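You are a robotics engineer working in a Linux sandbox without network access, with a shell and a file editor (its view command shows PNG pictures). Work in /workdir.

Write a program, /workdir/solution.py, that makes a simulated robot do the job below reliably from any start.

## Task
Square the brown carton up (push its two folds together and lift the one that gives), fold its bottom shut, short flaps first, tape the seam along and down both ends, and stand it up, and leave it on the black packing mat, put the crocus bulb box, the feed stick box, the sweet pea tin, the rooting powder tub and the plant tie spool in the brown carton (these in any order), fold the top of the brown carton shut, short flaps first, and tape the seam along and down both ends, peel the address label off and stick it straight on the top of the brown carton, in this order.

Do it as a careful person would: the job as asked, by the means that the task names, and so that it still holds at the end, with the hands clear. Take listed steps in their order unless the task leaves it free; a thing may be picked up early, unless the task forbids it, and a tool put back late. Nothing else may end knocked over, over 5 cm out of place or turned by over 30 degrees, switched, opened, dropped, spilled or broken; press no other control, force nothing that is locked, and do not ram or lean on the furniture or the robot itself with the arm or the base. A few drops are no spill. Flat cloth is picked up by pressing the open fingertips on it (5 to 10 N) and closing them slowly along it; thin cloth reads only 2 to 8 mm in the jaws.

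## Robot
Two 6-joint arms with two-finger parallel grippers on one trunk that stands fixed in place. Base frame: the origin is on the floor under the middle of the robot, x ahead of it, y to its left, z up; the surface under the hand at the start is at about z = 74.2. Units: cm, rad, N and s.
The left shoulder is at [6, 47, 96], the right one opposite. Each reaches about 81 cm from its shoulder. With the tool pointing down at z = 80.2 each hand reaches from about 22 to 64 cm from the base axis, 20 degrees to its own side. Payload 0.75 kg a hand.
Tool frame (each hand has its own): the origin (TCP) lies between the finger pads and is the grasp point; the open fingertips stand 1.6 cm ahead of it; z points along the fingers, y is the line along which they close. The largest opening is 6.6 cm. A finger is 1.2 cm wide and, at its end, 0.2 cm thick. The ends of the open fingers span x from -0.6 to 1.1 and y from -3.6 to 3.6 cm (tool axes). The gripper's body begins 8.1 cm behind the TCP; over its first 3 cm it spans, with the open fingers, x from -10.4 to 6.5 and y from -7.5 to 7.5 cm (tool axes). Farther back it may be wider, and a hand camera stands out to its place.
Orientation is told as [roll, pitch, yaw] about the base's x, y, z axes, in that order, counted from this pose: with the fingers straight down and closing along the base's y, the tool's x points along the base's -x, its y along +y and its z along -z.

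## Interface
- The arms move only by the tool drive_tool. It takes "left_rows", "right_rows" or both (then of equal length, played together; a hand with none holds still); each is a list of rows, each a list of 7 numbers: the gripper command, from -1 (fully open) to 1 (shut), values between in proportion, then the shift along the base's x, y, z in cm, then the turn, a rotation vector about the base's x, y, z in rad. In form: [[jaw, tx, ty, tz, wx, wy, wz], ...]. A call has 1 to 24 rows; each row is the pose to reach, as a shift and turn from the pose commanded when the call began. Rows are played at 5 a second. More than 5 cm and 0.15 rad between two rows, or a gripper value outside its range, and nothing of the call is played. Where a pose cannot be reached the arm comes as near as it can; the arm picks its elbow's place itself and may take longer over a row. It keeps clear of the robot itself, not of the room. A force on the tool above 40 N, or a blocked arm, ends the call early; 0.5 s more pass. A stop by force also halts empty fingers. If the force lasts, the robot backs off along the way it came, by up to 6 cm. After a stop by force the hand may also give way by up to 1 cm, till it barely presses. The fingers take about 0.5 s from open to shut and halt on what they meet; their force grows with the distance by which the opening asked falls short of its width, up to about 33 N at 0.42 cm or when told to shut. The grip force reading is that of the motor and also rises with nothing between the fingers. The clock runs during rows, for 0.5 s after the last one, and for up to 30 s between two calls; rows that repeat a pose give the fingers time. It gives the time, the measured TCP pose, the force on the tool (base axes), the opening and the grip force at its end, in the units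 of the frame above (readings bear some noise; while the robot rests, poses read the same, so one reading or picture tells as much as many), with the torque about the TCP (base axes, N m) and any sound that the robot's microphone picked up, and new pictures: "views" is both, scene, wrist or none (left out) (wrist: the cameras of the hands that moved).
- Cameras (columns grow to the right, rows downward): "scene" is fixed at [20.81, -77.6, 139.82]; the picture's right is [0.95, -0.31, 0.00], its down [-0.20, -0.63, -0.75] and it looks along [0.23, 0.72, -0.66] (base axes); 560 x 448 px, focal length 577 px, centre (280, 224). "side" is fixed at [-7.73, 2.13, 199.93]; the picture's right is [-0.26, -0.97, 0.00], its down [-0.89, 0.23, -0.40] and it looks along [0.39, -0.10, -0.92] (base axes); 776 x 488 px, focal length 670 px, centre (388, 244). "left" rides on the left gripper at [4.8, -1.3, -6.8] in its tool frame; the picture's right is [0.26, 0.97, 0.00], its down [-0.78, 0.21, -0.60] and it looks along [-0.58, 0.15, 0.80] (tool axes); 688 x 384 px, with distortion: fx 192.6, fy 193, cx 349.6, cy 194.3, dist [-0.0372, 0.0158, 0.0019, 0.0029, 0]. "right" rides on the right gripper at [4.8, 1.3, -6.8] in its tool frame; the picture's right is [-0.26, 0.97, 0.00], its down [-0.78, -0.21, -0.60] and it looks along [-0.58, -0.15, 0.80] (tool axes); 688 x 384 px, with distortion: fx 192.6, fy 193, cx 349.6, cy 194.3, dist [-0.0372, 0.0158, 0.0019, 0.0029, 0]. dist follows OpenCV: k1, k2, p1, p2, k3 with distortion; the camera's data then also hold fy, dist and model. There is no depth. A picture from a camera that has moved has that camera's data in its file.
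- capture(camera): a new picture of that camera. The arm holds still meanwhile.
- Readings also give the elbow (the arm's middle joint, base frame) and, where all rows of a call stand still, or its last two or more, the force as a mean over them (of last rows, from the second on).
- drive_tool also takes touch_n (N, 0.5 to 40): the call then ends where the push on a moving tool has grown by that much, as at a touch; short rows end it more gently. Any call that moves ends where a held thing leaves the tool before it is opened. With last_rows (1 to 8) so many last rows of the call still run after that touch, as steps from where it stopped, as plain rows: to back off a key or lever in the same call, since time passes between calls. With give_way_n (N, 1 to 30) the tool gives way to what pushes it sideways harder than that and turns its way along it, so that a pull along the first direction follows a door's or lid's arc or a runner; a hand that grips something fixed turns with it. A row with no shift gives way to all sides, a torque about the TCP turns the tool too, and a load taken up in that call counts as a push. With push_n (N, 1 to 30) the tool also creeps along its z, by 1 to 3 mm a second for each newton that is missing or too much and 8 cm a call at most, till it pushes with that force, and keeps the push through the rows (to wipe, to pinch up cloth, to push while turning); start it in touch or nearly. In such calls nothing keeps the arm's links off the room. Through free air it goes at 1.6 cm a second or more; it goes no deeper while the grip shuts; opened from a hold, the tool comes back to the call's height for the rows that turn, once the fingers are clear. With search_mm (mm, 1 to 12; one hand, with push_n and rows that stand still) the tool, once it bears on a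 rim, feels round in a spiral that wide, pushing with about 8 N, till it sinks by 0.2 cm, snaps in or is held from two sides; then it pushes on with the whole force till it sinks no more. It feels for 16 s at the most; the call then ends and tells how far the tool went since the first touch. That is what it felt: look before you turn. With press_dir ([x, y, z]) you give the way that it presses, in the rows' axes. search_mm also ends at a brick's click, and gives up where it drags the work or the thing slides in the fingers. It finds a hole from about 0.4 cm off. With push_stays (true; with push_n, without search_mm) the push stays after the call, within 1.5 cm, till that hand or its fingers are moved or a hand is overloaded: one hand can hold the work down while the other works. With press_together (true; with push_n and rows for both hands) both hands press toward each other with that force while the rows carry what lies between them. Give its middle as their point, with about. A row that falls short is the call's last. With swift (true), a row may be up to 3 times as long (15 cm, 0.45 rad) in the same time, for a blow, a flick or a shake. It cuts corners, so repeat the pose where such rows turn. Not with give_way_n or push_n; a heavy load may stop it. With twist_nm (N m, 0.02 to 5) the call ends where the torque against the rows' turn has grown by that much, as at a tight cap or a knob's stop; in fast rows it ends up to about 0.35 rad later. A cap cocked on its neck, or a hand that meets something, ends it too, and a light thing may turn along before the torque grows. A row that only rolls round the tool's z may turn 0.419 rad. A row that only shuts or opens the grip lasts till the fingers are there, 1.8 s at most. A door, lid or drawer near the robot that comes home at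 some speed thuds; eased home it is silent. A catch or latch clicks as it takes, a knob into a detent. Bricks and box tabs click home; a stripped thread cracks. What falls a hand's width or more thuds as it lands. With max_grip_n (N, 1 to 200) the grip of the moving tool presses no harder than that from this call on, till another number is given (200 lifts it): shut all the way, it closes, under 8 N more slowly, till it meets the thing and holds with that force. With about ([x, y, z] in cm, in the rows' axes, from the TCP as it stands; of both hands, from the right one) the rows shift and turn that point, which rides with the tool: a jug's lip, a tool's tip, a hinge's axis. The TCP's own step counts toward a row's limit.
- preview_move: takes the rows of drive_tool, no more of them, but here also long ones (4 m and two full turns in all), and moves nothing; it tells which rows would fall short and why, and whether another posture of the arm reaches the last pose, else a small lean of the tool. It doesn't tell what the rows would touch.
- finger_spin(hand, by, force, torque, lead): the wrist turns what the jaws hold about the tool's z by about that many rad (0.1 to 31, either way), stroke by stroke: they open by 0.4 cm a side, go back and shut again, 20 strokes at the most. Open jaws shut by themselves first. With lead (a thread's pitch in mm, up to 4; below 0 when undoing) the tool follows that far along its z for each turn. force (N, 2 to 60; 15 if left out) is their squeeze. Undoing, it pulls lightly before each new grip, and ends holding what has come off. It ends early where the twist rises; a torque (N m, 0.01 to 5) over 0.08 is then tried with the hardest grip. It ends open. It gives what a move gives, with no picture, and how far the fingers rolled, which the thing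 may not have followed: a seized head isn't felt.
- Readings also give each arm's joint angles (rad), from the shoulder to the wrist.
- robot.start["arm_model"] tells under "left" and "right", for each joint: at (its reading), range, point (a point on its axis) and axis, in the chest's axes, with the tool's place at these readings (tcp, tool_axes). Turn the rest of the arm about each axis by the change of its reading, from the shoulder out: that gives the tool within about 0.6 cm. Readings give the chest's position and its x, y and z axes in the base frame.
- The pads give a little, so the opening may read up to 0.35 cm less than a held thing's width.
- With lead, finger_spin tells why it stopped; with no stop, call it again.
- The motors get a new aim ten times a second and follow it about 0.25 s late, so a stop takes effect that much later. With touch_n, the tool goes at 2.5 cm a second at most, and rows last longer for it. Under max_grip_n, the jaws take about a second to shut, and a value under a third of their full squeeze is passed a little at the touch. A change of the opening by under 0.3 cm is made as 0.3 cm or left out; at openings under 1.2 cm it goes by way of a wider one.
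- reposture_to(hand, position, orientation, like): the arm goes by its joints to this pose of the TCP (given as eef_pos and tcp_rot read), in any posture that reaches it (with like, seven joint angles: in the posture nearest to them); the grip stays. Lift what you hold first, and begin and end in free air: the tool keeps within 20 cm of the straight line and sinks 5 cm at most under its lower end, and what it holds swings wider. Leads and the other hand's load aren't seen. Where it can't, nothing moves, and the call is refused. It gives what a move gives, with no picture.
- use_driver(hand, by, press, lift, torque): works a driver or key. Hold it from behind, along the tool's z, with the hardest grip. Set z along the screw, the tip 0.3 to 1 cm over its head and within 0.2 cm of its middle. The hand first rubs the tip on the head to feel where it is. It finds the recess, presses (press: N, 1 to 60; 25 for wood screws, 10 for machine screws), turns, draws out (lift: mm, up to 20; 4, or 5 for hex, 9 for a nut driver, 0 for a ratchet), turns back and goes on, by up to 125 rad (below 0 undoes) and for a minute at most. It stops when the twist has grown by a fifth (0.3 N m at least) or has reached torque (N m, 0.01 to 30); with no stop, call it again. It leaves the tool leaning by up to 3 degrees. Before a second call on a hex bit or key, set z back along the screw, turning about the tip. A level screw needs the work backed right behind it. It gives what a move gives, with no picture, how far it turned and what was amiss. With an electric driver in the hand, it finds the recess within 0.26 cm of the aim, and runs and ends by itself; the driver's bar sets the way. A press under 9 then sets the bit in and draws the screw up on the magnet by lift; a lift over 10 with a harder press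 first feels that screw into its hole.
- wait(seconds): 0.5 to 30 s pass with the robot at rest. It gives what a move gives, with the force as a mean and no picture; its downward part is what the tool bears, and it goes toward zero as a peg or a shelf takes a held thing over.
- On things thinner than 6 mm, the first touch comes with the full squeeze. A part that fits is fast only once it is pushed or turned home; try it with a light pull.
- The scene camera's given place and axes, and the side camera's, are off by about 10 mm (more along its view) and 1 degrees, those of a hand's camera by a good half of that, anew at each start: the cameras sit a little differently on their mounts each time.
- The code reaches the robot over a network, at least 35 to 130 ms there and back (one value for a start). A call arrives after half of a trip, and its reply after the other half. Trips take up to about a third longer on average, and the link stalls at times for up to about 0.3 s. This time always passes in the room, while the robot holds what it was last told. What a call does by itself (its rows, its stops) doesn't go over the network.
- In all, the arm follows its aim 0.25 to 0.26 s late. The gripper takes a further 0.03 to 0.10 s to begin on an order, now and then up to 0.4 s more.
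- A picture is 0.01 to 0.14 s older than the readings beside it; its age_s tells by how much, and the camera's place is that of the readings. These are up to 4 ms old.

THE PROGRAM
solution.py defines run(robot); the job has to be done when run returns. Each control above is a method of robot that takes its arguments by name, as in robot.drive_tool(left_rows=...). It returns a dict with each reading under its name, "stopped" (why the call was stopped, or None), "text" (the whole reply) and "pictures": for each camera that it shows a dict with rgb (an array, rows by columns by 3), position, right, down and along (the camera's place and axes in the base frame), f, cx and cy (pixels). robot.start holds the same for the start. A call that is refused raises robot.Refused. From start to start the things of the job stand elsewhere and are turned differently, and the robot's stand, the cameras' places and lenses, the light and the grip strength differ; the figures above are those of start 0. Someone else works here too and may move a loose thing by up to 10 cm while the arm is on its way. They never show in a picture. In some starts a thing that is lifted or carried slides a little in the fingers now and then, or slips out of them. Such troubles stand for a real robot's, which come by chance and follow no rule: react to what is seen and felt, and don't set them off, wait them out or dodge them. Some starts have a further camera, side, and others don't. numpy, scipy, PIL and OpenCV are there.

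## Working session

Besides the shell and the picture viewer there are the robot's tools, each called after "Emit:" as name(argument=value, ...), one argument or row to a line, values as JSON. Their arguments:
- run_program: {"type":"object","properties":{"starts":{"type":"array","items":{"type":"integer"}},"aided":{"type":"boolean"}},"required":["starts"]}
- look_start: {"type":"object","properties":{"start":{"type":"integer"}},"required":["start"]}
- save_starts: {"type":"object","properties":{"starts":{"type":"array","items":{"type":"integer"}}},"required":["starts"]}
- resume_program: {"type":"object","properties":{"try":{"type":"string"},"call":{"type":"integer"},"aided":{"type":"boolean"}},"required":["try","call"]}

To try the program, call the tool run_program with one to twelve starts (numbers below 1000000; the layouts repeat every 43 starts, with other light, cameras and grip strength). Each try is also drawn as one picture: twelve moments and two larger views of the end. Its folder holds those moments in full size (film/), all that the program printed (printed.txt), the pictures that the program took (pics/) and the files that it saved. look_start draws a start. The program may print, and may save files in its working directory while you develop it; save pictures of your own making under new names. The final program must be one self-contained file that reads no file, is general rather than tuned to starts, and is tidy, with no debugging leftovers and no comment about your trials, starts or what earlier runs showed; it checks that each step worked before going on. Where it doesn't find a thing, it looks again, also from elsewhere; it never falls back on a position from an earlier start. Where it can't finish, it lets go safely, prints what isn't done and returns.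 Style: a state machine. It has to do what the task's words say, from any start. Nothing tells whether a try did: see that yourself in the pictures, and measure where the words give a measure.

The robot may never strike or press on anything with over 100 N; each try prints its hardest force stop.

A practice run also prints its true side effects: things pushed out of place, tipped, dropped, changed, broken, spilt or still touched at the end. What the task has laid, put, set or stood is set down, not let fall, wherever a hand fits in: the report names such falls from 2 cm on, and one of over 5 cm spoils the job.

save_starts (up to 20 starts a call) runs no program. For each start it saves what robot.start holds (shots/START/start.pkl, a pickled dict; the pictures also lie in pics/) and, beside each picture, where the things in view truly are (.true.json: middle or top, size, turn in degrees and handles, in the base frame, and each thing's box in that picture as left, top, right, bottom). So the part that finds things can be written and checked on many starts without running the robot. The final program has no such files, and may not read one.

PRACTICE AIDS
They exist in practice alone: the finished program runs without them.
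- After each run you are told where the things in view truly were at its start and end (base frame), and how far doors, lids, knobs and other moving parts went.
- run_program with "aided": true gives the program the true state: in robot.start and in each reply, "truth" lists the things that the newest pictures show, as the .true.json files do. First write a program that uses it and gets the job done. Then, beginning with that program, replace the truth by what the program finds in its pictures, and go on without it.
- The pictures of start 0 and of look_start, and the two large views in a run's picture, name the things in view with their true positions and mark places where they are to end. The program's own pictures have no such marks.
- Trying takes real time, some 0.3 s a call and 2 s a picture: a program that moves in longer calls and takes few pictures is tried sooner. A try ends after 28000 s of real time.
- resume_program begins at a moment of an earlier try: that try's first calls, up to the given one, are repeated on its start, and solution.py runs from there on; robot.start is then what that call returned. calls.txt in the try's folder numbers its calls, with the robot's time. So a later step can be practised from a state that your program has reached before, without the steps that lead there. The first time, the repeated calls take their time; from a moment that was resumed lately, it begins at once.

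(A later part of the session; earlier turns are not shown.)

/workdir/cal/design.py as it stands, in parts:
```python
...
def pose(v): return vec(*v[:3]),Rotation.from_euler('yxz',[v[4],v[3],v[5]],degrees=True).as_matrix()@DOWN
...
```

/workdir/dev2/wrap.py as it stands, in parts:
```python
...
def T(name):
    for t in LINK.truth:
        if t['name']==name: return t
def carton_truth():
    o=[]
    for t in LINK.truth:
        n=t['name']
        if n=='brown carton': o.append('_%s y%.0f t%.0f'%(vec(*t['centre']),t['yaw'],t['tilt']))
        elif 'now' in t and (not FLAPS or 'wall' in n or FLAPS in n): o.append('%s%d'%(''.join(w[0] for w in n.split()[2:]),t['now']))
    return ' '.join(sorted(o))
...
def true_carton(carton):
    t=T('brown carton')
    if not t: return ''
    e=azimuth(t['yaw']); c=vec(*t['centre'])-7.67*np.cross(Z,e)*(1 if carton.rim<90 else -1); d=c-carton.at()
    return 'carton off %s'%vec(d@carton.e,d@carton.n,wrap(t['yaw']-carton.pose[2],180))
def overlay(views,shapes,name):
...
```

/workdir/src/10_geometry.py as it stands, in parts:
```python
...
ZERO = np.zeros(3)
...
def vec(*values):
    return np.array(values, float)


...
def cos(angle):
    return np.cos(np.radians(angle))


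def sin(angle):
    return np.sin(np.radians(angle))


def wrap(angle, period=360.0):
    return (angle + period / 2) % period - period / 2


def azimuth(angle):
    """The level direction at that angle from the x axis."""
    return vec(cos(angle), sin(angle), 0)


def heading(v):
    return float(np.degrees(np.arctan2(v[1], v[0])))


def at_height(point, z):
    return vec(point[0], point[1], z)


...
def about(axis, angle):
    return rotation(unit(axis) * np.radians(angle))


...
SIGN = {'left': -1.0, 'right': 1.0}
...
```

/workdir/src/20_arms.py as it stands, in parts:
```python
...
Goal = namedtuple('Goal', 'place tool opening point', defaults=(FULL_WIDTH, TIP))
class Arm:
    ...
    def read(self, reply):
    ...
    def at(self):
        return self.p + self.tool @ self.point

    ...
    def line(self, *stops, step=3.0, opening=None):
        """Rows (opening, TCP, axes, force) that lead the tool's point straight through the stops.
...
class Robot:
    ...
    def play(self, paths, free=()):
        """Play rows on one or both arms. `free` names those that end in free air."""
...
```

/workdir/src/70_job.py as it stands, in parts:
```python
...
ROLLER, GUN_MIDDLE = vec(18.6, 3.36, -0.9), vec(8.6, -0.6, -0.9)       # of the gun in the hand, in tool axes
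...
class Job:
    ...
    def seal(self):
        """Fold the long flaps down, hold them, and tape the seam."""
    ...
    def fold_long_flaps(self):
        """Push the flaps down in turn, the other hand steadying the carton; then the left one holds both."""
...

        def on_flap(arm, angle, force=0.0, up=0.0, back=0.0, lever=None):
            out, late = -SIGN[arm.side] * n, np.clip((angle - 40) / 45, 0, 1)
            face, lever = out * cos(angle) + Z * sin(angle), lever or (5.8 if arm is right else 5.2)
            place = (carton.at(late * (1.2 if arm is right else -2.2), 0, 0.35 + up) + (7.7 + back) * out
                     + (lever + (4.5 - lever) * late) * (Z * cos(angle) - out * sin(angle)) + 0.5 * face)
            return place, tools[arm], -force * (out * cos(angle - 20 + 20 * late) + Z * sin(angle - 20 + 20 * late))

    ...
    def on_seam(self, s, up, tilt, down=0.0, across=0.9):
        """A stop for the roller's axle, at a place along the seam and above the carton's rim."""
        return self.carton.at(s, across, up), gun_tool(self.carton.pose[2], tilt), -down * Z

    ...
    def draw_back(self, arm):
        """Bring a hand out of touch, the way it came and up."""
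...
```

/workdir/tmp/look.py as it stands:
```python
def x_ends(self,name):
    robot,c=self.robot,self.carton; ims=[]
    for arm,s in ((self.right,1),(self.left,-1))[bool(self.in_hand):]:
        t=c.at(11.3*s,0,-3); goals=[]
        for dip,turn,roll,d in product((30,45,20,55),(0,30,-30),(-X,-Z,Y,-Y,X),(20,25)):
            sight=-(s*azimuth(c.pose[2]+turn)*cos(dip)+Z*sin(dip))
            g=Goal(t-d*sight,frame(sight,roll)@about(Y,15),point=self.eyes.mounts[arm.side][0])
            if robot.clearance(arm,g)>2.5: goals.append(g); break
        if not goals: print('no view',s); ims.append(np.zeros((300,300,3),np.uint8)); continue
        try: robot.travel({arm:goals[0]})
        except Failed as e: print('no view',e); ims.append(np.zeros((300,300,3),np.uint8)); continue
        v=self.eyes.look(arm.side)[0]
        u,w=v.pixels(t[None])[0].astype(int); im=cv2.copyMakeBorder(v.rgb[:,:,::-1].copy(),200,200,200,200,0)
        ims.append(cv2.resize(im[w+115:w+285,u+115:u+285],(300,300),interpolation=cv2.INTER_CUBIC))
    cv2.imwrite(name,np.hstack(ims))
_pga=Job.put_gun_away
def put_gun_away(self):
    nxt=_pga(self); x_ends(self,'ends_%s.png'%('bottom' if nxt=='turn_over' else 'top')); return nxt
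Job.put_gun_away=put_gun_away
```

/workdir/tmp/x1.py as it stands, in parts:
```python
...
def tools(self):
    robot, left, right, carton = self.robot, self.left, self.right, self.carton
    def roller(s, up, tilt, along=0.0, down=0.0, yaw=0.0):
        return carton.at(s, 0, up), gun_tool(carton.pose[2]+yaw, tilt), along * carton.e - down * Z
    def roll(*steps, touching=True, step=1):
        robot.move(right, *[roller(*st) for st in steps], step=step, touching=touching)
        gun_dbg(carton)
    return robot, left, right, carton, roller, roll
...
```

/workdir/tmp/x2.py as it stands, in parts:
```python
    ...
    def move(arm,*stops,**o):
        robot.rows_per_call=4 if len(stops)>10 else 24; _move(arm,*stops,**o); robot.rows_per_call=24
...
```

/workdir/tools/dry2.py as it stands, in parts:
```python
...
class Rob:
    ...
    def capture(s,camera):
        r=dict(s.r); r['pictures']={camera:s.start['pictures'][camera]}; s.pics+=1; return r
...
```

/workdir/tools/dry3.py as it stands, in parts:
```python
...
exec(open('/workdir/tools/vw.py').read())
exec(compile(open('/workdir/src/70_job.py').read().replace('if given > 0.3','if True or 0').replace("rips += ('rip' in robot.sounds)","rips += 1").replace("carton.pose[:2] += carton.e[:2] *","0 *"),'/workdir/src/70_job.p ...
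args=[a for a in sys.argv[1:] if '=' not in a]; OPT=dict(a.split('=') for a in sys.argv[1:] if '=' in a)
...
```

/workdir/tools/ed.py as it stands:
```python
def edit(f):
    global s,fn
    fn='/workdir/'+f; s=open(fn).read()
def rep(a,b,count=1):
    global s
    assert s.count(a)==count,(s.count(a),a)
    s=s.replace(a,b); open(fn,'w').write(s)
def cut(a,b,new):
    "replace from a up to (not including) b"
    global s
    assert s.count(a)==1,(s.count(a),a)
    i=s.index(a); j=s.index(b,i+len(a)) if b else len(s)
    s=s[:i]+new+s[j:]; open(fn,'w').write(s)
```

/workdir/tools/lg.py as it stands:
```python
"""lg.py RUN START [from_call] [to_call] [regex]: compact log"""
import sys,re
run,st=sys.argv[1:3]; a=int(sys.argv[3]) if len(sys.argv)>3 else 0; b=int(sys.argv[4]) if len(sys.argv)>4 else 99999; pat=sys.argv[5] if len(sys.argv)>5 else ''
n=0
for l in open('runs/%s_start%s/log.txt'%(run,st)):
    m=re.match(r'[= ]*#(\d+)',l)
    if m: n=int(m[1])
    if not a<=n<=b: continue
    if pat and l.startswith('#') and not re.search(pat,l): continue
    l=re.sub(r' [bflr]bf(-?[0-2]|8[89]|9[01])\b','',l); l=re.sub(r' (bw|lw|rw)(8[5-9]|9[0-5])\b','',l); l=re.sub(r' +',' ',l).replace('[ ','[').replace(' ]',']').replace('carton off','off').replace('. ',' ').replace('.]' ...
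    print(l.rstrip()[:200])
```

```bash
cd /workdir; for s in 43 44 46 90 48 50 52 53 54 58 56 119; do echo -n "$s: "; grep -E "heard|^== .* (seal|put_gun)|^seal" runs/144_start$s/log.txt | sed -E 's/ *#([0-9]+) heard /\1:/; s/== #([0-9]+) t[0-9]+ r[0-9]+ (...).*/\n   |\2\1/; s/seal: the tape does not stick to an end wall/END!/; s/seal: the tape does not stick along the seam/SEAM!/; s/seal: a long flap.*/FLAP!/; s/seal: the carton did not slide along/SLIDE!/; s/seal: the tape gun sits.*/ASKEW!/' | sed 's/rip/r/g; s/, /,/g; s/snap/S/g' | tr '\n' ' ' | sed 's/|sea/\n   |sea/g' | cut -c1-700; echo; done
python3 - <<'EOF'
import cv2,numpy as np,os
rows=[]
for s in (43,46,90,52,53,54,58,119):
    r=[cv2.imread('/workdir/runs/144_start%d/ends_%s.png'%(s,w)) for w in ('bottom','top')]
    r=[np.zeros((300,600,3),np.uint8) if i is None else i for i in r]
    r=np.hstack(r).astype(float)
    for k in range(4): r[:,k*300:k*300+300]*=min(2.2,150/max(r[100:200,k*300+100:k*300+200].mean(),1))
    r=cv2.resize(np.clip(r,0,255).astype(np.uint8),None,fx=.6,fy=.6,interpolation=cv2.INTER_AREA); cv2.putText(r,str(s),(3,18),0,.6,(0,0,255),2); rows.append(r)
cv2.imwrite('/workdir/tmp/a.png',np.hstack([np.vstack(rows[:4]),np.vstack(rows[4:])]))
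EOF
```

```text
43:     
   |sea185 212:r 214:r 216:r 217:rr 218:r 221:rrr 224:r 225:r 226:r 228:r 230:S     |put231     
   |sea510 538:r 541:r 543:S,r 545:r 547:r 548:r 549:r 550:r 553:r 556:S SEAM! 602:r 603:S,r 605:r 607:r 608:rr 609:r 612:rrr 615:r 616:r 617:r 619:r 621:S     |put622 

44:     
   |sea110 FLAP! 166:r 169:r 171:r 172:r 173:r 176:rrr 179:r 180:r END! 198:S SLIDE! SLIDE! SLIDE! SLIDE! 

46:     
   |sea197 FLAP! 254:r 255:r 257:r 258:r 259:r 261:r 262:rrr 265:r 266:r 268:r 271:S     |put272     
   |sea563 590:r 591:S,r 593:r 595:r 596:rr 599:r 600:rrr 603:r 604:r 605:r 607:r 608:S,r 609:S,r 612:r 614:S     |put615 

90:     
   |sea161 FLAP! END! 286:r 288:r 290:r 291:r 292:r 295:rrr 298:r 299:r 301:r 304:S     |put305     
   |sea575 601:r 602:S,r 604:r 606:r 607:rr 608:r 611:rrr 614:r 615:r 617:r 620:S     |put621 

48:     
   |sea157 END! 256:r 258:r 260:r 261:r 262:r 265:rrr 268:r 269:r END! 287:S 338:r END! 358:S END! 467:r 468:r 470:r 471:rr 472:r 475:rrrr 488:S END! SLIDE! 

50:     
   |sea173 200:r 201:r 203:r 205:S,r 207:r 208:rrr 211:r 212:r END! 230:S SLIDE! SLIDE! SLIDE! SLIDE! SLIDE! 

52:     
   |sea109 ASKEW! FLAP! ASKEW! 256:r 259:r 262:S END! 320:r 323:r 326:S END! 383:r 386:r 388:r 389:r 390:r 393:rrrr 396:r 397:r 399:r 402:S     |put403     
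   |sea677 705:r 707:r 709:r 714:S SEAM! 764:r 765:S,r END! 782:S 828:r 829:S,r 831:r 833:r 834:rr 837:rrr 840:r 841:r 843:r 844:S,r 846:S,r 847:r 850:S,r END! 856:S 909:r 910:S,r 912:r 914:r 915:rr 916:r 919:rrr 922:r 923:r 925:r 927:S,r 928:S,r 929:r 933:S     |put934 

53:     
   |sea129 FLAP! 184:r 186:r 188:r 189:rr 190:r 193:rrr 196:r 197:r 200:r 202:S     |put203     
   |sea526 553:r 556:r 557:r 559:rr 560:r 563:rrr 566:r 567:r 568:r 570:r 572:S     |put573 

54:     
   |sea108 137:r 139:r 141:r 146:S SEAM! 204:r 206:r 208:r 209:rr 210:r 213:rrr 216:r 217:r 219:r 222:S     |put223     
   |sea500 528:r 529:S,r 531:r 533:r 534:rr 535:r 538:rrr 541:r 542:r 545:r 546:S,r 547:S,r END! 557:S 604:r 606:r 608:r 609:rr 612:r 613:rrr 616:r 617:r 618:r 620:r 621:S,r 622:S,r END! 632:S SLIDE! SLIDE! SLIDE! SLIDE! 

58:     
   |sea124 FLAP! 186:r 187:S 189:r 191:r 192:r 193:r 194:rr 197:rrr 200:r 201:r 203:r 206:S     |put207     
   |sea487 515:r 516:S,r 518:r 520:r 521:rr 524:rrr 527:r 528:r 530:r 531:S,r 533:S,r 535:r 536:S,r 538:S,r 543:S     |put544 

56:     
   |sea113 FLAP! ASKEW! 212:r END! 232:S 275:r 278:r 280:r 281:r 282:r 285:rr 288:S END! SLIDE! SLIDE! 

119:     
   |sea130 FLAP! 188:r 190:r 192:r 193:rr 194:r 197:rrr 200:r 201:r 204:r 206:S     |put207     
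   |sea471 499:r 501:r 504:r 505:rr 508:r 509:rrr 512:r 513:r 515:r 516:r 517:S,r 518:S,r 520:r 521:S,r 523:S,r 524:r 528:S     |put529 
[ WARN:0@0.075] global loadsave.cpp:275 findDecoder imread_('/workdir/runs/144_start54/ends_top.png'): can't open/read file: check file path/integrity
```

View /workdir/tmp/a.png

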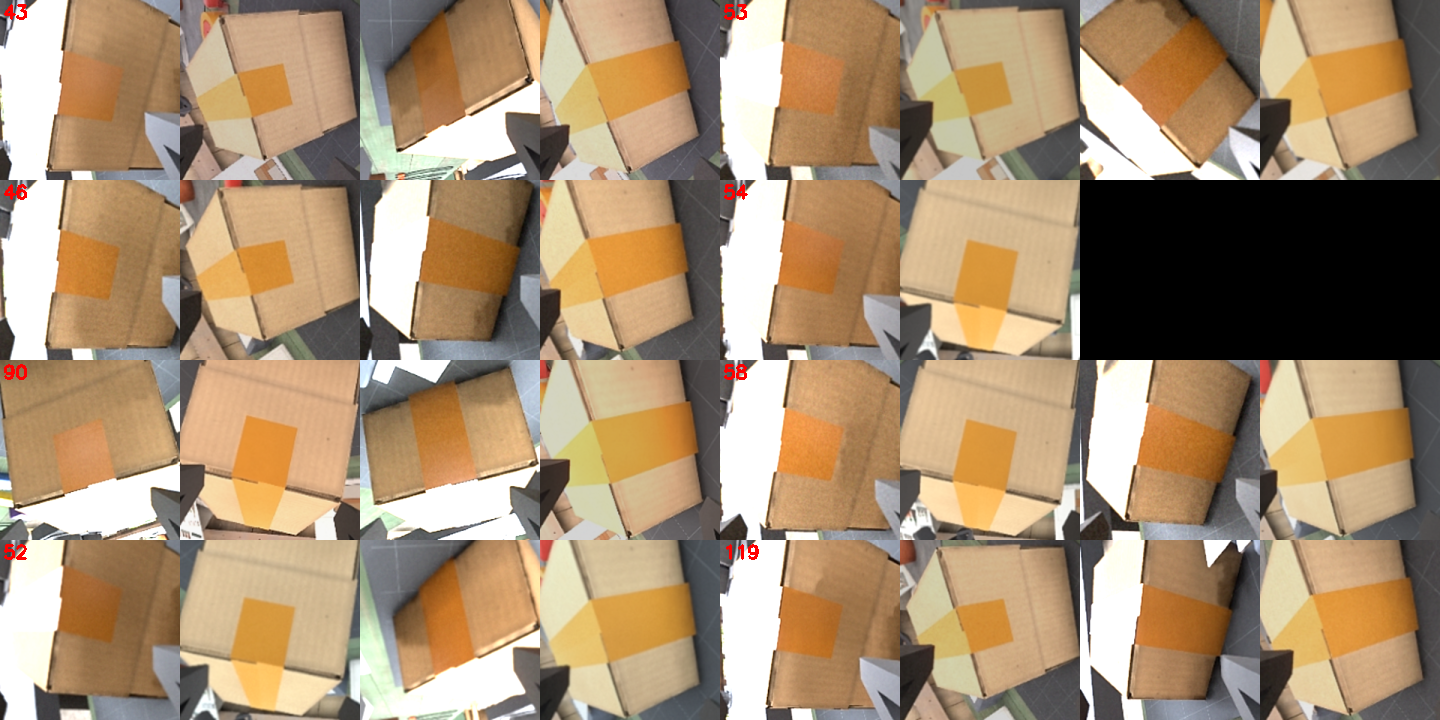

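```bash
cd /workdir && for s in 43 44 46 90 48 50 52 53 54 58 56 119; do grep -E "see carton.* 90\. +90\. .* 90\.? ?\] q" runs/144_start$s/log.txt | grep -vE "90\. +90\. +90\. +90\. *\]" | sed -E 's/ +/ /g; s/carton off/off/; s/ [bflr]w[0-9]+//g; s/ [bflr]tf-?[0-2]\b//g' | cut -c1-170 | sed "s/^/$s /" | head -4; done
```

```text
43 #197 see carton [ 37.4 -17.3 -43. -2.2 90. 90. 142.5 90. ] q1.7 moved 2.5 off [-0.6 -0.5 1. ]_[ 41.7 -11.5 86.8] y138 t90 bbf90 fbf89 lbf95 rbf93
43 #522 see carton [ 37.8 -15.5 -42. 2.4 90. 90. 137.2 90. ] q1.8 moved 1.9 off [-0.6 -0.6 0. ]_[ 31.9 -21.2 79.4] y138 t90 bbf90 btf89 fbf90 ftf90 rtf93
43 #588 see carton [ 38.3 -14.5 -38.3 1.8 90. 90. 135.8 90. ] q1.8 moved 2.4 off [-0.5 -0.5 0.3]_[ 32.8 -20.6 79.4] y142 t90 btf90 fbf90 ftf90 ltf94 rtf93
44 #122 see carton [ 38. -13.3 -38.4 3. 90. 90. 10.9 90. ] q1.6 moved 2.8 off [-0.3 -0. 3.4]_[42.2 -6.9 87.5] y145 t91 bbf53 fbf6 rbf126
44 #151 see carton [ 39.9 -12.6 -46.5 -1.2 90. 90. 145.6 90. ] q1.7 moved 1.3 off [-0.6 -0.1 2.5]_[44.7 -6.7 86.8] y136 t90 bbf90 fbf90 lbf96 rbf93
46 #209 see carton [ 36.9 -14.4 -31.8 5.7 90. 90. 14. 90. ] q1.4 moved 2.3 off [-0.2 -0.1 0.8]_[40.6 -7.8 86.9] y149 t90 bbf53 fbf8 lbf94 rbf122
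46 #238 see carton [ 37.8 -12.8 -44.3 2.5 90. 90. 157.8 90. ] q1.6 moved 1.8 off [-1.5 0.2 0.3]_[42.2 -6.1 86.8] y136 t90 bbf90 fbf90 lbf94 rbf95
46 #575 see carton [ 38.3 -11.8 -43. 1.7 90. 90. 149.2 90. ] q1.9 moved 1.0 off [-0.8 0.3 1. ]_[ 32.8 -16.7 79.4] y138 t90 bbf90 btf90 fbf90 ftf90 rtf94
90 #173 see carton [ 37. -14.7 -37.3 2.1 90. 90. 6.3 90. ] q1.6 moved 3.4 off [ 0.2 0.1 -0.7]_[41.9 -8.7 86.9] y142 t90 bbf74 fbf3 lbf95 rbf123
90 #202 see carton [ 36.9 -14.2 -35.1 3. 90. 90. 119. 90. ] q1.6 moved 2.5 off [ 0.3 0.1 -0.9]_[41.7 -8.1 86.9] y144 t90 bbf77 fbf5 lbf95 rbf123
90 #269 see carton [ 37. -12.1 -45.1 -1.3 90. 90. 104.8 90. ] q1.7 moved 1.1 off [-0.3 0.2 0.1]_[42.4 -6.3 86.8] y135 t90 bbf90 fbf90 lbf95 rbf94
90 #587 see carton [ 37.5 -12.3 -41.4 2.4 90. 90. 135. 90. ] q1.9 moved 1.8 off [-0.2 0.1 0.4]_[ 32.4 -17.8 79.4] y139 t90 bbf90 btf90 fbf90 ftf90 ltf95 rtf92
48 #169 see carton [ 36.2 -15.4 -32.3 5.8 90. 90. 69.7 90. ] q1.5 moved 3.1 off [-0.3 -0.2 0.3]_[39.9 -8.9 86.9] y148 t90 bbf53 fbf4 lbf95 rbf123
48 #239 see carton [ 36.6 -13.2 -42.9 -1.5 90. 90. 137.5 90. ] q1.7 moved 2.1 off [-0.3 -0.2 1.9]_[41.3 -7.3 86.8] y139 t90 bbf90 fbf86 lbf95 rbf93
48 #321 see carton [ 41.8 -13.5 -47. -1. 90. 90. 137.7 90. ] q1.6 moved 2.9 off [-0.1 -0. 1. ]_[47.3 -8.1 86.8] y134 t90 bbf90 fbf90 lbf95 rbf94
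48 #385 see carton [ 41.6 -11.6 -44.7 -0.7 90. 90. 126.1 90. ] q1.6 moved 2.9 off [0. 0. 1.7]_[46.9 -6. 86.8] y137 t90 bbf90 fbf90 lbf95 rbf94
50 #185 see carton [ 40.6 -12.8 -44.1 -0.6 90. 90. 150.6 90. ] q1.6 moved 1.6 off [-1.1 -0.2 0.1]_[45. -6.7 86.8] y136 t90 bbf90 fbf90 lbf94 rbf95
52 #121 see carton [ 40. -15.8 -39.1 6.4 90. 90. 136.3 90. ] q1.3 moved 3.9 off [-0.8 0.1 4.1]_[43.9 -8.9 87. ] y145 t90 bbf79 fbf6 rbf124
52 #170 see carton [ 39. -14.4 -38.2 0.3 90. 90. 19.5 90. ] q1.5 moved 2.7 off [-0.8 0.4 2.2]_[43.1 -7.4 87. ] y144 t90 bbf83 fbf16 rbf123
52 #199 see carton [ 39.9 -13.1 -43.7 -1.7 90. 90. 144.9 90. ] q1.7 moved 1.5 off [-0.5 0.4 1.7]_[45. -6.8 86.8] y138 t90 bbf90 fbf90 lbf96 rbf95
52 #242 see carton [ 41.3 -14.2 -45. -1.6 90. 90. 143.2 90. ] q1.7 moved 2.5 off [-0.5 0.4 2. ]_[46.4 -8. 86.8] y137 t90 bbf90 fbf90 lbf96 rbf94
53 #141 see carton [ 37.9 -14.4 -36.4 6. 90. 90. 14.2 90. ] q1.6 moved 3.3 off [-0.4 -0.6 -0.6]_[41.8 -8.5 86.9] y143 t90 bbf78 fbf5 rbf123
53 #170 see carton [ 37.7 -12.5 -44. -0.5 90. 90. 152.7 90. ] q1.7 moved 1.2 off [-0.6 -0.1 1. ]_[42.4 -6.6 86.8] y137 t90 bbf90 fbf90 lbf95 rbf93
53 #538 see carton [ 37.9 -12.4 -41.5 2.3 90. 90. 141.5 90. ] q1.8 moved 1.2 off [-0.4 -0. 0.5]_[ 32.5 -17.9 79.4] y139 t90 bbf90 btf90 fbf90 ftf90 rtf91
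54 #120 see carton [ 37.7 -13.4 -42.6 -0.9 90. 90. 152.1 90. ] q1.7 moved 1.7 off [-0.5 -0.7 0.6]_[42. -7.9 86.8] y138 t90 bbf90 fbf90 lbf94 rbf95
54 #187 see carton [ 39.1 -11.9 -45.7 -0.9 90. 90. 157.9 90. ] q1.7 moved 2.1 off [-0.5 -0.5 0.7]_[43.9 -6.4 86.8] y135 t90 bbf90 fbf90 lbf94 rbf95
54 #512 see carton [ 37.2 -11.7 -42.7 2.7 90. 90. 150.2 90. ] q1.9 moved 0.7 off [-0.4 -0.1 -0.3]_[ 31.6 -17.1 79.4] y137 t90 btf90 fbf90 ftf90 ltf95 rtf93
54 #587 see carton [ 39.9 -12.9 -37.8 5.1 90. 90. 148.7 90. ] q1.9 moved 2.7 off [-0.8 -0.2 0.8]_[ 34.6 -18.7 79.4] y143 t90 btf90 fbf90 ftf90 ltf95 rtf92
58 #136 see carton [ 39.1 -13.4 -34.4 4.1 90. 90. 12.1 90. ] q1.6 moved 2.5 off [-0.7 -0.7 0.4]_[42.4 -7.2 86.9] y146 t90 bbf53 fbf8 lbf95 rbf122
58 #165 see carton [ 40.2 -11.9 -45.2 -1.4 90. 90. 146.7 90. ] q1.7 moved 1.2 off [-0.5 -0.4 0.2]_[44.9 -6.4 86.8] y135 t90 bbf90 fbf90 lbf101 rbf95
58 #499 see carton [ 41. -11.5 -47.2 0.1 90. 90. 134.2 90. ] q1.9 moved 1.8 off [-0.6 -0.4 0.2]_[ 34.7 -16.5 79.4] y133 t90 bbf90 btf89 fbf90 ftf90 rtf94
56 #125 see carton [ 39.7 -14.8 -38.5 2.4 90. 90. 10.4 90. ] q1.5 moved 3.4 off [-0.6 0.2 2.5]_[43.9 -8.1 87.1] y144 t90 bbf53 fbf8 rbf124
56 #154 see carton [ 39.7 -12.9 -46.7 -2. 90. 90. 148.7 90. ] q1.6 moved 1.4 off [-0.4 0.3 2.7]_[45. -6.9 86.8] y136 t90 bbf90 fbf90 lbf97 rbf95
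56 #197 see carton [ 40.8 -14.5 -47.2 -2.2 90. 90. 143.4 90. ] q1.6 moved 2.5 off [-0.4 0.4 2.2]_[46.2 -8.5 86.8] y135 t90 bbf90 fbf90 lbf96 rbf95
56 #259 see carton [ 40.1 -14.1 -46.1 -2.6 90. 90. 133.1 90. ] q1.6 moved 2.3 off [-0.5 0.4 2.1]_[45.4 -7.9 86.8] y136 t90 bbf90 fbf90 lbf96 rbf95
119 #142 see carton [ 36.6 -14.8 -28.2 5.6 90. 90. 7.4 90. ] q1.6 moved 3.2 off [-0.7 -0.6 -0.8]_[39.5 -8.3 87.1] y151 t90 bbf53 fbf3 lbf93 rbf123
119 #171 see carton [ 37.9 -13.2 -43.9 -1.8 90. 90. 156.2 90. ] q1.6 moved 1.2 off [-1.1 -0.7 1.9]_[41.8 -7.2 86.8] y138 t90 bbf90 fbf89 lbf94 rbf95
119 #483 see carton [ 37.3 -13. -41.5 2.5 90. 90. 142. 90. ] q1.8 moved 1.6 off [-1. -0.4 0.5]_[ 31.3 -18.4 79.4] y139 t90 bbf90 btf89 fbf90 ftf90 rtf91
```

```bash
cd /workdir && ls runs/105_start0 runs/144_start44 | tr '\n' ' '; f=$(ls runs/105_start0/*.py 2>/dev/null | head -1); echo $f; [ -n "$f" ] && awk '/def fold_long_flaps/,/dbg\(.held/' $f; cat tools/flaps.py; python3 tools/lg.py 144 44 100 152
```

```text
runs/105_start0: calls.txt film film.png fit030_crocus.png fit047_plant.png fit065_plant.png fit083_carton.png fit119_carton.png fit127_carton.png fit199_carton.png fit240_carton.png fit256_carton.png fit268_carton.png fit280_carton.png fit292_carton.png fit296_tape.png fit351_carton.png fit363_carton.png fit373_carton.png fit386_carton.png fit389_feed.png fit407_carton.png fit410_feed.png fit428_crocus.png fit446_carton.png fit449_crocus.png fit465_sweet.png fit477_sweet.png fit496_carton.png fit499_sweet.png fit517_carton.png fit520_sweet.png fit538_rooting.png fit556_carton.png fit559_rooting.png fit567_carton.png fit570_rooting.png fit572_rooting.png fit580_carton.png fit583_rooting.png fit601_plant.png fit619_carton.png fit622_plant.png fit648_carton.png fit651_plant.png fit670_carton.png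 fit682_carton.png fit690_carton.png fit701_carton.png fit713_carton.png fit726_carton.png fit739_carton.png fit752_carton.png fit767_carton.png fit781_carton.png log.txt pics printed.txt solution.py states.pkl times.pkl  runs/144_start44: calls.txt film film.png fit031_carton.png fit071_carton.png fit086_carton.png fit098_carton.png fit110_carton.png fit122_carton.png fit133_carton.png fit139_carton.png fit151_carton.png fit155_tape.png fit214_carton.png fit220_carton.png fit224_carton.png fit235_carton.png fit241_carton.png fit245_carton.png fit256_carton.png fit262_carton.png fit273_carton.png fit279_carton.png fit283_carton.png log.txt pics printed.txt solution.py states.pkl times.pkl runs/105_start0/solution.py
    def fold_long_flaps(self):
        """Push the flaps down in turn, the other hand steadying the carton; then the left one holds both."""
        robot, left, right, carton = self.robot, self.left, self.right, self.carton
        e, n = carton.e, carton.n
        tools = {left: leaning(0.64 * n - 0.77 * e, 50, -0.77 * n - 0.64 * e) @ about(Z, -20), right: leaning(-n, 24, -n)}
        first = {left: carton.flaps[2], right: carton.flaps[3]}

        def on_flap(arm, angle, force=0.0, up=0.0, back=0.0, lever=5.8):
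            out, late = -SIGN[arm.side] * n, np.clip((angle - 40) / 45, 0, 1)
            face = out * cos(angle) + Z * sin(angle)
            place = (carton.at(late * (1.2 if arm is right else -2.2), 0, 0.35 + up) + (7.7 + back) * out
                     + (lever - 1.3 * late) * (Z * cos(angle) - out * sin(angle)) + 0.5 * face)
            return place, tools[arm], -force * (out * cos(angle - 20 + 20 * late) + Z * sin(angle - 20 + 20 * late))

        def pushing(arm):
            return [(angle, np.interp(angle, (first[arm], first[arm] + 15, 60, 90), (2, 6, 7, 12)))
                    for angle in np.linspace(first[arm], 90, 16)]

        def steadying(force=0.0, back=0.0):
            return on_flap(left, first[left], 0, 0, back, 2)[:2] + (-force * n,)

        robot.travel({arm: Goal(*on_flap(arm, first[arm] - 10, 0, 3, 3)[:2], opening)
                      for arm, opening in ((right, FULL_WIDTH), (left, 0))})
        robot.move_both(lambda arm: [steadying(0, 2) if arm is left else on_flap(right, first[right], 0, 0, 2)])
        robot.move_both(lambda arm: [steadying(force * np.interp(angle, (30, 85), (0.7, 0.15))) if arm is left else
                                     on_flap(right, angle, force) for angle, force in [(first[right], 0)] + pushing(right)],
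                        touching=True)
        dbg('right down')
        carton.pose[:2] += n[:2] * np.clip((left.at - left.wanted) @ n, -2.5, 2.5)
        robot.move(left, steadying(0, 1), on_flap(left, first[left], 0, 0, 1),
                   *[on_flap(left, *step) for step in pushing(left)], touching=True)
        dbg('down')
        robot.play({right: right.line((right.wanted + 2.5 * e,), step=1.5),
                    left: left.line(*[on_flap(left, *step) for step in ((88, 8), (86, 4), (80, 0), (70, 0, 0.5),
                                                                        (60, 0, 1, 1), (50, 0, 2, 2))])}, free=[left])
        robot.move(left, (carton.at(-5, 2, 7), leaning(-e, 48, -Z)), opening=FULL_WIDTH)
        robot.move(left, (carton.at(-5, 1, 3), None, -2 * Z), (carton.at(-5, 0, 0.55), None, -16 * Z), step=1, touching=True)
        robot.move(right, (None, None, ZERO), (right.wanted + 5 * Z - 3 * n,))
        dbg('held')
import sys,re,glob,numpy as np
for f in sorted(glob.glob('runs/%s_start*/log.txt'%sys.argv[1])):
    L=open(f).read().split('\n'); last=None
    for i,l in enumerate(L):
        m=re.search(r'_\[ *([-\d.]+) +([-\d.]+) +([-\d.]+) *\] y(-?\d+)',l)
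        if not m: continue
        x,y,z,yaw=map(float,m.groups()); s=1 if z<83 else -1
        c=np.array([x-s*7.67*-np.sin(np.radians(yaw)),y-s*7.67*np.cos(np.radians(yaw))]); e=np.array([.707,-.707]); n=np.array([.707,.707])
        if ' right down ' in l:
            p0=last; o='%s %s %s'%(f.split('/')[1][9:],l.split()[0],'top' if s>0 else 'bot')
        if ' right down ' in l or re.match(r'#\d+ (down|held) l',l) and 'p0' in dir() and p0 is not None:
            d=c-p0[0]; o+=' | s%.1f n%.1f y%d'%(d@e,d@n,yaw-p0[1]); lf=re.search(r'l\[(.*?)\]',l)[1].split(); lf=np.array(list(map(float,lf)))[:2]; o+=' (L s%.1f n%.1f)'%(lf@e,lf@n)
            o+=' '+'/'.join(re.findall(r'[bf]%sf(-?\d+)'%('t' if s>0 else 'b'),l))
            if ' held ' in l: print(o); p0=None
        last=(c,yaw)
 #106 MOVED brown carton by [-0.8 1.1 0 3 0] in fold_short_flaps>fold_short_flap
#110 see carton [39.6 -10.1 -43.4 0.4 90 91.1 6.9 0.5] q1.6 moved 1.1 off [0.1 -0.1 0.4]_[44.9 -4.6 86.8] y137 t90 lbf94 rbf94
== #110 t198 r264 seal
 #113 MOVED brown carton by [-0.4 -1.6 0 -1 0] in seal>fold_long_flaps
 #115 MOVED brown carton by [-0.4 -1.1 0 11 0] in seal>fold_long_flaps
 #118 MOVED brown carton by [-1.9 0.3 0.6 -2 1] in seal>fold_long_flaps
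#122 see carton [38 -13.3 -38.4 3 90 90 10.9 90] q1.6 moved 2.8 off [-0.3 0 3.4]_[42.2 -6.9 87.5] y145 t91 bbf53 fbf6 ftf1 rbf126 rtf0
seal: a long flap has sprung up
#133 see carton [37.8 -13.3 -35.1 1.5 90 90 11.4 59.7] q1.7 moved 0.2 off [0.3 -0.1 1.1]_[42.3 -7.2 86.8] y146 t90 bbf53 fbf6 lbf94 rbf96
 #135 MOVED brown carton by [3.7 1.7 -0.6 -10 -1] in seal>straighten>slide_carton
#139 see carton [40.3 -10.4 -46.1 0.7 90 90 10.9 58.6] q1.6 moved 0.8 off [0.3 -0.1 1.1]_[45.9 -5.3 86.8] y135 t90 bbf53 fbf6 lbf94 rbf94
 #142 MOVED brown carton by [-1.5 -1.1 0 1 0] in seal>fold_long_flaps
#151 see carton [39.9 -12.6 -46.5 -1.2 90 90 145.6 90] q1.7 moved 1.3 off [-0.6 -0.1 2.5]_[44.7 -6.7 86.8] y136 t90 lbf96 rbf93 rtf0
```

```bash
cd /workdir && cat > tmp/tr.py <<'EOF'
def true_frame():
    t=T('brown carton'); c=JOB.carton
    yaw=c.pose[2]+wrap(t['yaw']-c.pose[2],180); e=azimuth(t['yaw']); p=vec(*t['centre'])-7.67*np.cross(Z,e)*(1 if c.rim<90 else -1)
    return at_height(p,c.rim),about(Z,yaw)
def traced(name,rows,arms='lr',cams=()):
    f=getattr(Job,name)
    def g(self,*a,**k):
        robot=self.robot; _call=robot.call; old=robot.rows_per_call; robot.rows_per_call=rows
        def call(control,**kw):
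            r=_call(control,**kw)
            import sys
            if control=='drive_tool' and not any(fr.name=='travel' for fr in traceback.extract_stack()) and T('brown carton'):
                for cam in cams: LINK.capture(camera=cam)
                p,A=true_frame()
                print('#%d'%LINK.n,*['%s%s F%s'%(x.side[0],(x.at-p)@A,np.round(np.array(LINK.last[x.side+'_contact_force'])@A).astype(int)) for x in robot.arms if x.side[0] in arms],p[:2],'y%.0f'%heading(A[:,0]),' '.join(w for w in carton_truth().split(']')[1].split()[1:] if w[1] in('9','8','b' if self.carton.rim>90 else 't')))
            return r
        robot.call=call; _tr=robot.travel
        def travel(*a,**k):
            robot.rows_per_call=24; _tr(*a,**k); robot.rows_per_call=rows
        robot.travel=travel
        try: return f(self,*a,**k)
        finally: del robot.call,robot.travel; robot.rows_per_call=old
    setattr(Job,name,g)
def x_fold(self):
    self.fold_long_flaps(); return 'done'
EOF
echo "traced('fold_long_flaps',3)" > tmp/t2.py; ./mk -r 144 seal FIRST=x_fold QUIET=1 tmp/tr.py tmp/t2.py
```

```text
144_start119 130; 144_start43 185; 144_start44 110; 144_start46 197; 144_start48 157; 144_start50 173; 144_start52 109; 144_start53 129; 144_start54 108; 144_start56 113; 144_start58 124; 144_start90 161; 
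```

Emit:
resume_program(
  try="144_start44",
  call=110,
  aided=true,
)

```text
start 44: the program ran to its end; ended at 234 s after 29 calls; force stops 0; side effects: sw carton back bottom is still touched; sw carton front bottom is still touched; picture: runs/145_start44/film.png
truly, at the start (base frame, cm): brown carton middle [43.5, -4.5, 74.4], turned -90.0 degrees; black packing mat top [43.5, -12.0, 74.2], turned 90.0 degrees; crocus bulb box middle [33.4, 26.6, 76.0], turned -2.0 degrees; brown carton inside top [39.0, -4.5, 82.0], turned -90.0 degrees; feed stick box middle [45.0, 17.5, 75.2], turned -87.0 degrees; sweet pea tin middle [54.8, 19.4, 75.1], turned -78.0 degrees; rooting powder tub middle [63.9, 13.9, 76.0], turned 16.0 degrees; plant tie spool middle [47.3, 27.4, 76.0], turned 109.0 degrees; address label middle [66.5, -22.0, 81.5], turned -90.0 degrees; brown carton back bottom flap middle [34.6, -19.5, 75.3], turned to 0.0 degrees (shut 90.0, open 0.0); brown carton front bottom flap middle [34.6, -4.5, 74.4], turned to 0.0 degrees (shut 90.0, open 0.0); brown carton back wall middle [43.5, -19.5, 75.3], turned to 178.0 degrees (shut 90.0, open 0.0); brown carton left bottom flap middle [35.0, -1.0, 75.0], turned to 0.0 degrees (shut 90.0, open 0.0); brown carton left wall middle [43.5, -1.0, 75.0], turned to 2.0 degrees (shut 90.0, open 0.0); brown carton back top flap middle [52.4, -19.5, 75.3], turned to 0.0 degrees (shut 90.0, open 0.0); brown carton front top flap middle [52.4, -4.5, 74.4], turned to 0.0 degrees (shut 90.0, open 0.0)
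truly, at the end (base frame, cm): brown carton middle [44.1, -6.4, 86.8], turned 140.0 degrees; black packing mat top [43.5, -12.0, 74.2], turned 90.0 degrees; crocus bulb box middle [33.4, 26.6, 76.0], turned -2.0 degrees; brown carton inside top [39.2, -12.3, 91.3], turned 140.0 degrees; feed stick box middle [45.0, 17.5, 75.2], turned -87.0 degrees; sweet pea tin middle [54.8, 19.4, 75.1], turned -78.0 degrees; rooting powder tub middle [63.9, 13.9, 76.0], turned 16.0 degrees; plant tie spool middle [47.3, 27.4, 76.0], turned 109.0 degrees; address label middle [66.5, -22.0, 81.5], turned -90.0 degrees; brown carton right bottom flap middle [33.8, -7.7, 91.2], turned to 94.3 degrees (shut 90.0, open 0.0); brown carton back bottom flap middle [37.2, -15.7, 91.9], turned to 90.4 degrees (shut 90.0, open 0.0); brown carton front bottom flap middle [41.6, -9.3, 92.3], turned to 84.0 degrees (shut 90.0, open 0.0); brown carton right wall middle [30.8, -5.4, 86.8], turned to 92.4 degrees (shut 90.0, open 0.0); brown carton left bottom flap middle [45.0, -17.4, 91.2], turned to 94.8 degrees (shut 90.0, open 0.0); brown carton back wall middle [34.8, -18.6, 86.8], turned to 87.6 degrees (shut 90.0, open 0.0); brown carton left wall middle [48.0, -19.7, 86.8], turned to 92.4 degrees (shut 90.0, open 0.0)
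truly, parts that move: brown carton back bottom flap turns from 90 (shut) to 0 (open) degrees: 0 at the start, -2 to 90.5 on the way, 90.4 at the end; brown carton front bottom flap turns from 90 (shut) to 0 (open) degrees: 0 at the start, 0 to 84 on the way, 84 at the end; brown carton back wall turns from 90 (shut) to 0 (open) degrees: 178 at the start, 45 to 178 on the way, 87.6 at the end; brown carton left bottom flap turns from 90 (shut) to 0 (open) degrees: 0 at the start, 0 to 159.2 on the way, 94.8 at the end; brown carton left wall turns from 90 (shut) to 0 (open) degrees: 2 at the start, 2 to 135 on the way, 92.4 at the end; brown carton back top flap turns from 90 (shut) to 0 (open) degrees: 0 at the start, -0.5 to 1.4 on the way, 1.2 at the end; brown carton front top flap turns from 90 (shut) to 0 (open) degrees: 0 at the start, 0 to 1.2 on the way, 1.2 at the end; brown carton left top flap turns from 90 (shut) to 0 (open) degrees: 0 at the start, 0 to 0 on the way, 0 at the end
11:44:50 end #139 t234 real 22
```

```bash
cd /workdir && python3 tools/lg.py 145 44 | grep -v MOVED
```

```text
== #110 t198 r0 x_fold
#112 l[0.3 10.3 2.8] F[2 0 4] r[-0.2 -10.2 6.2] F[0 0 2] [39.7 -10.2] y-43 t90 lbf94 rbf94
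#113 l[-0.4 8.6 1.9] F[11 3 -2] r[-0.1 -7.1 6.5] F[-1 -9 -2] [39.6 -10.4] y-44 t89 bbf9 lbf94 rbf93
#114 l[-0.6 8.5 1.8] F[5 5 -2] r[-0.1 -5.4 6.2] F[0 -12 2] [39.8 -10.3] y-44 t89 bbf24 fbf4 lbf94 rbf93
#115 l[-0.6 8.5 1.8] F[1 5 -2] r[0 -3.8 5.1] F[-1 -11 2] [39.7 -10.3] y-44 t89 bbf41 fbf4 lbf94 rbf93
#116 l[-0.7 8.4 1.9] F[6 3 -3] r[0 -2.7 3.7] F[-2 0 8] [39.6 -10.5] y-44 t90 bbf57 fbf3 lbf94 rbf93
#117 l[-1.1 8.6 2] F[5 0 -2] r[0 -1.9 1.4] F[-1 3 8] [39.2 -11.5] y-43 t90 bbf82 lbf94 rbf93
#118 l[-1.1 8.7 2] F[5 0 -1] r[0 -1.9 0.7] F[-2 3 15] [39.1 -11.6] y-43 t90 lbf94 rbf93
#119 l[-0.7 9.1 5.2] F[0 -1 -4] r[0 -1.9 0.7] F[-3 2 14] [39.1 -11.6] y-43 t90 lbf94 rbf93
#120 l[-0.5 7.4 5.7] F[7 4 0] r[0 -1.9 0.7] F[-3 0 16] [39.1 -11.6] y-43 t90 fbf10 lbf94 rbf93
#121 l[-0.5 6.9 5.2] F[3 8 4] r[0 -1.9 0.6] F[-3 -2 16] [39 -11.7] y-43 t90 fbf16 lbf94 rbf93
#122 l[-0.7 6.1 4.5] F[14 5 3] r[0 -1.9 0.6] F[-3 -2 17] [39 -11.7] y-43 t90 fbf26 lbf94 rbf93
#123 l[-1.6 5.1 3.2] F[11 4 7] r[0.1 -1.8 0.6] F[-5 -1 16] [38.9 -11.7] y-43 t90 fbf45 lbf94 rbf93
#124 l[-2.7 4.5 1.2] F[11 0 8] r[0.2 -1.8 0.6] F[-4 0 15] [38.9 -11.6] y-43 t90 fbf71 lbf94 rbf93
#125 l[-2.7 4.4 0.6] F[6 1 10] r[0.2 -1.8 0.6] F[-3 1 14] [38.9 -11.6] y-43 t90 fbf83 lbf94 rbf93
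#126 l[-2.9 4.3 1] F[2 1 2] r[1.5 -1.8 0.7] F[-7 -6 11] [39.1 -11.6] y-42 t90 fbf74 lbf94 rbf94
#127 l[-2.3 4.9 3.3] F[-6 1 -1] r[1.6 -1.6 0.7] F[-5 -4 10] [39.2 -12.2] y-40 t90 fbf46 lbf94 rbf94
#128 l[-1.2 7.5 6.1] F[-1 -1 -3] r[1.6 -1.6 0.7] F[-5 -4 11] [39.2 -12.2] y-40 t90 fbf42 lbf94 rbf94
#129 l[-2.1 6.1 6.1] F[11 -2 0] r[1.6 -1.5 0.7] F[-4 -4 11] [39.2 -12.2] y-40 t90 fbf42 lbf94 rbf94
#130 l[-3.1 5.2 6.4] F[11 -3 1] r[1.6 -1.6 0.7] F[-5 -3 10] [39.3 -12.2] y-40 t90 fbf42 lbf94 rbf94
#131 l[-4 4.5 6.6] F[11 -3 1] r[1.6 -1.6 0.7] F[-4 -3 11] [39.3 -12.2] y-40 t90 fbf42 lbf94 rbf94
#132 l[-4.9 3.8 6.8] F[11 -4 0] r[1.6 -1.6 0.7] F[-4 -3 11] [39.3 -12.2] y-40 t90 fbf42 lbf94 rbf94
#133 l[-5.7 3.1 7.1] F[9 -4 0] r[1.6 -1.6 0.7] F[-4 -2 10] [39.3 -12.1] y-40 t90 fbf42 lbf94 rbf94
#134 l[-6.1 2.8 7.2] F[9 -4 0] r[1.6 -1.6 0.7] F[-5 -2 10] [39.3 -12.1] y-40 t90 fbf42 lbf94 rbf94
#135 l[-6 2.6 4.7] F[2 -1 2] r[1.6 -1.6 0.7] F[-5 -3 10] [39.3 -12.1] y-40 t90 fbf42 lbf94 rbf94
#136 l[-6.1 2.3 2.2] F[3 0 7] r[1.6 -1.6 0.7] F[-4 -3 10] [39.3 -12.1] y-40 t90 fbf52 lbf94 rbf94
#137 l[-5.9 2.7 0.8] F[0 4 18] r[1.6 -1.6 0.7] F[-4 -3 10] [39.3 -12.2] y-40 t90 fbf82 lbf94 rbf94
#138 l[-6 2.6 0.8] F[-2 3 18] r[2.5 -1.4 0.7] F[-1 -3 -1] [39.2 -12.3] y-40 t90 fbf83 lbf94 rbf94
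#139 l[-6 2.6 0.8] F[-1 2 17] r[2.4 -4.5 5.5] F[1 5 -1] [39.2 -12.3] y-40 t90 fbf84 lbf94 rbf94
end #139 t234 real 22
```

```bash
cd /workdir && cat > tmp/e.py <<'EOF'
exec(open('tools/ed.py').read()); edit('src/70_job.py')
cut("        def on_flap(arm, angle, force=0.0, up=0.0, back=0.0, lever=None):","        robot.travel({arm: Goal(*on_flap(arm, first[arm] - 10",
'''        def on_flap(arm, angle, force=0.0, up=0.0, back=0.0, lever=5.8):
            out, late = -SIGN[arm.side] * n, np.clip((angle - 40) / 45, 0, 1)
            along, lever = (3.7, lever - 0.2 * late) if arm is right else (0.5 - 0.8 * late, lever - 0.7 * late)
            place = (carton.at(along, 0, 0.35 + up) + (7.7 + back) * out
                     + lever * (Z * cos(angle) - out * sin(angle)) + 0.5 * (out * cos(angle) + Z * sin(angle)))
            return place, tools[arm], -force * (out * cos(angle - 20 + 20 * late) + Z * sin(angle - 20 + 20 * late))

        def pushing(arm):
            forces = (2, 6, 7, 12) if arm is right else (2, 8, 9, 12)
            return [(angle, np.interp(angle, (first[arm], max(first[arm], 0) + 15, 60, 90), forces))
                    for angle in np.linspace(first[arm], 90, 16)]

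        def steadying(force=0.0, back=0.0):
            return on_flap(left, first[left], 0, 0, back, 2)[0] + e, tools[left], -force * n

''')
cut("        robot.play({right: right.line((right.wanted + 2.5 * e,), step=1.5),","        robot.move(left, (carton.at(-5, 2, 7)",
'''        robot.move(left, *[on_flap(left, *step) for step in ((88, 8), (86, 4), (80, 0), (70, 0, 0.5), (60, 0, 1, 1), (50, 0, 2, 2))])
''')
EOF
python3 tmp/e.py; python3 tools/dry3.py 0 1 13 gap=0.5 stop=turn_over 2>&1 | cut -c1-250;  ./mk -r 144 seal STOP=turn_over COUNT=2 ARMS=lr FLAPS=bottom tmp/look.py
```

```text
/workdir/src/20_arms.py:142: UserWarning: Gimbal lock detected. Setting third angle to zero since it is not possible to uniquely determine all angles.
  reply = getattr(self.link, control)(**arguments)
0 stand_on_top[r:stand 0.0 b17@260] seal[arms 0.2 b21@784] t326 n143 p39
1 seal[arms 0.2 b21@784] t271 n105 p36
13 seal[arms 0.2 b21@784] t274 n107 p36
144_start119 130; 144_start43 185; 144_start44 110; 144_start46 197; 144_start48 157; 144_start50 173; 144_start52 109; 144_start53 129; 144_start54 108; 144_start56 113; 144_start58 124; 144_start90 161; 
```

```bash
cd /workdir && cat >> tmp/look.py <<'EOF'
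def x_seal(self):
    self.attempt=0
    try: self.seal()
    except Failed as e:
        print('FAILED',e)
        for arm in self.right,self.left: self.draw_back(arm)
    else: self.robot.move(self.left, (None, None, ZERO), (self.left.wanted + 6 * self.carton.n + 5 * Z,))
    if self.in_hand: self.robot.travel({self.right:Goal(*self.on_seam(22,8,-10)[:2],0,ROLLER)})
    LINK.capture(camera='scene'); x_ends(self,'ends.png')
    return 'done'
EOF
./mk -r 144 seal FIRST=x_seal ARMS=lr FLAPS=bottom tmp/look.py >/dev/null
```

```text
(no output)
```

Emit:
resume_program(
  try="144_start44",
  call=110,
  aided=true,
)

```text
start 44: the program ran to its end; ended at 290 s after 70 calls; force stops 0; side effects: sw gun is still touched; picture: runs/146_start44/film.png
truly, at the start (base frame, cm): brown carton middle [43.5, -4.5, 74.4], turned -90.0 degrees; black packing mat top [43.5, -12.0, 74.2], turned 90.0 degrees; crocus bulb box middle [33.4, 26.6, 76.0], turned -2.0 degrees; brown carton inside top [39.0, -4.5, 82.0], turned -90.0 degrees; feed stick box middle [45.0, 17.5, 75.2], turned -87.0 degrees; sweet pea tin middle [54.8, 19.4, 75.1], turned -78.0 degrees; rooting powder tub middle [63.9, 13.9, 76.0], turned 16.0 degrees; plant tie spool middle [47.3, 27.4, 76.0], turned 109.0 degrees; address label middle [66.5, -22.0, 81.5], turned -90.0 degrees; brown carton back bottom flap middle [34.6, -19.5, 75.3], turned to 0.0 degrees (shut 90.0, open 0.0); brown carton front bottom flap middle [34.6, -4.5, 74.4], turned to 0.0 degrees (shut 90.0, open 0.0); brown carton back wall middle [43.5, -19.5, 75.3], turned to 178.0 degrees (shut 90.0, open 0.0); brown carton left bottom flap middle [35.0, -1.0, 75.0], turned to 0.0 degrees (shut 90.0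, open 0.0); brown carton left wall middle [43.5, -1.0, 75.0], turned to 2.0 degrees (shut 90.0, open 0.0); brown carton back top flap middle [52.4, -19.5, 75.3], turned to 0.0 degrees (shut 90.0, open 0.0); brown carton front top flap middle [52.4, -4.5, 74.4], turned to 0.0 degrees (shut 90.0, open 0.0)
truly, at the end (base frame, cm): brown carton middle [42.6, -1.7, 86.8], turned 143.0 degrees; black packing mat top [43.5, -12.0, 74.2], turned 90.0 degrees; crocus bulb box middle [33.4, 26.6, 76.0], turned -2.0 degrees; brown carton inside top [37.9, -7.8, 91.3], turned 143.0 degrees; feed stick box middle [45.0, 17.5, 75.2], turned -87.0 degrees; sweet pea tin middle [54.8, 19.4, 75.1], turned -78.0 degrees; rooting powder tub middle [63.9, 13.9, 76.0], turned 16.0 degrees; plant tie spool middle [47.3, 27.4, 76.0], turned 109.0 degrees; address label middle [66.5, -22.0, 81.5], turned -90.0 degrees; red tape gun middle [60.8, -30.7, 113.0], turned 119.0 degrees; brown carton right bottom flap middle [31.7, -3.3, 91.3], turned to 93.9 degrees (shut 90.0, open 0.0); brown carton right wall middle [28.8, -0.8, 86.8], turned to 87.5 degrees (shut 90.0, open 0.0); brown carton front bottom flap middle [40.7, -4.1, 94.2], turned to 53.3 degrees (shut 90.0, open 0.0); brown carton back bottom flap middle [34.6, -11.1, 94.2], turned to 53.3 degrees (shut 90.0, open 0.0); brown carton right top flap middle [28.8, -0.8, 78.4], turned to -0.0 degrees (shut 90.0, open 0.0); brown carton back wall middle [32.8, -13.5, 86.8], turned to 92.5 degrees (shut 90.0, open 0.0)
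truly, parts that move: brown carton back bottom flap turns from 90 (shut) to 0 (open) degrees: 0 at the start, -1.4 to 90.4 on the way, 53.3 at the end; brown carton front bottom flap turns from 90 (shut) to 0 (open) degrees: 0 at the start, 0 to 90.4 on the way, 53.3 at the end; brown carton back wall turns from 90 (shut) to 0 (open) degrees: 178 at the start, 92.3 to 178 on the way, 92.5 at the end; brown carton left bottom flap turns from 90 (shut) to 0 (open) degrees: 0 at the start, 0 to 94.8 on the way, 94.6 at the end; brown carton left wall turns from 90 (shut) to 0 (open) degrees: 2 at the start, 2 to 87.7 on the way, 87.5 at the end; brown carton back top flap turns from 90 (shut) to 0 (open) degrees: 0 at the start, 0 to 0 on the way, 0 at the end; brown carton front top flap turns from 90 (shut) to 0 (open) degrees: 0 at the start, 0 to 0.8 on the way, 0.8 at the end; brown carton right bottom flap turns from 90 (shut) to 0 (open) degrees: 94 at the start, 93.9 to 94 on the way, 93.9 at the end
11:47:22 FAILED the tape does not stick to an end wall
 end #180 t290 real 72
```

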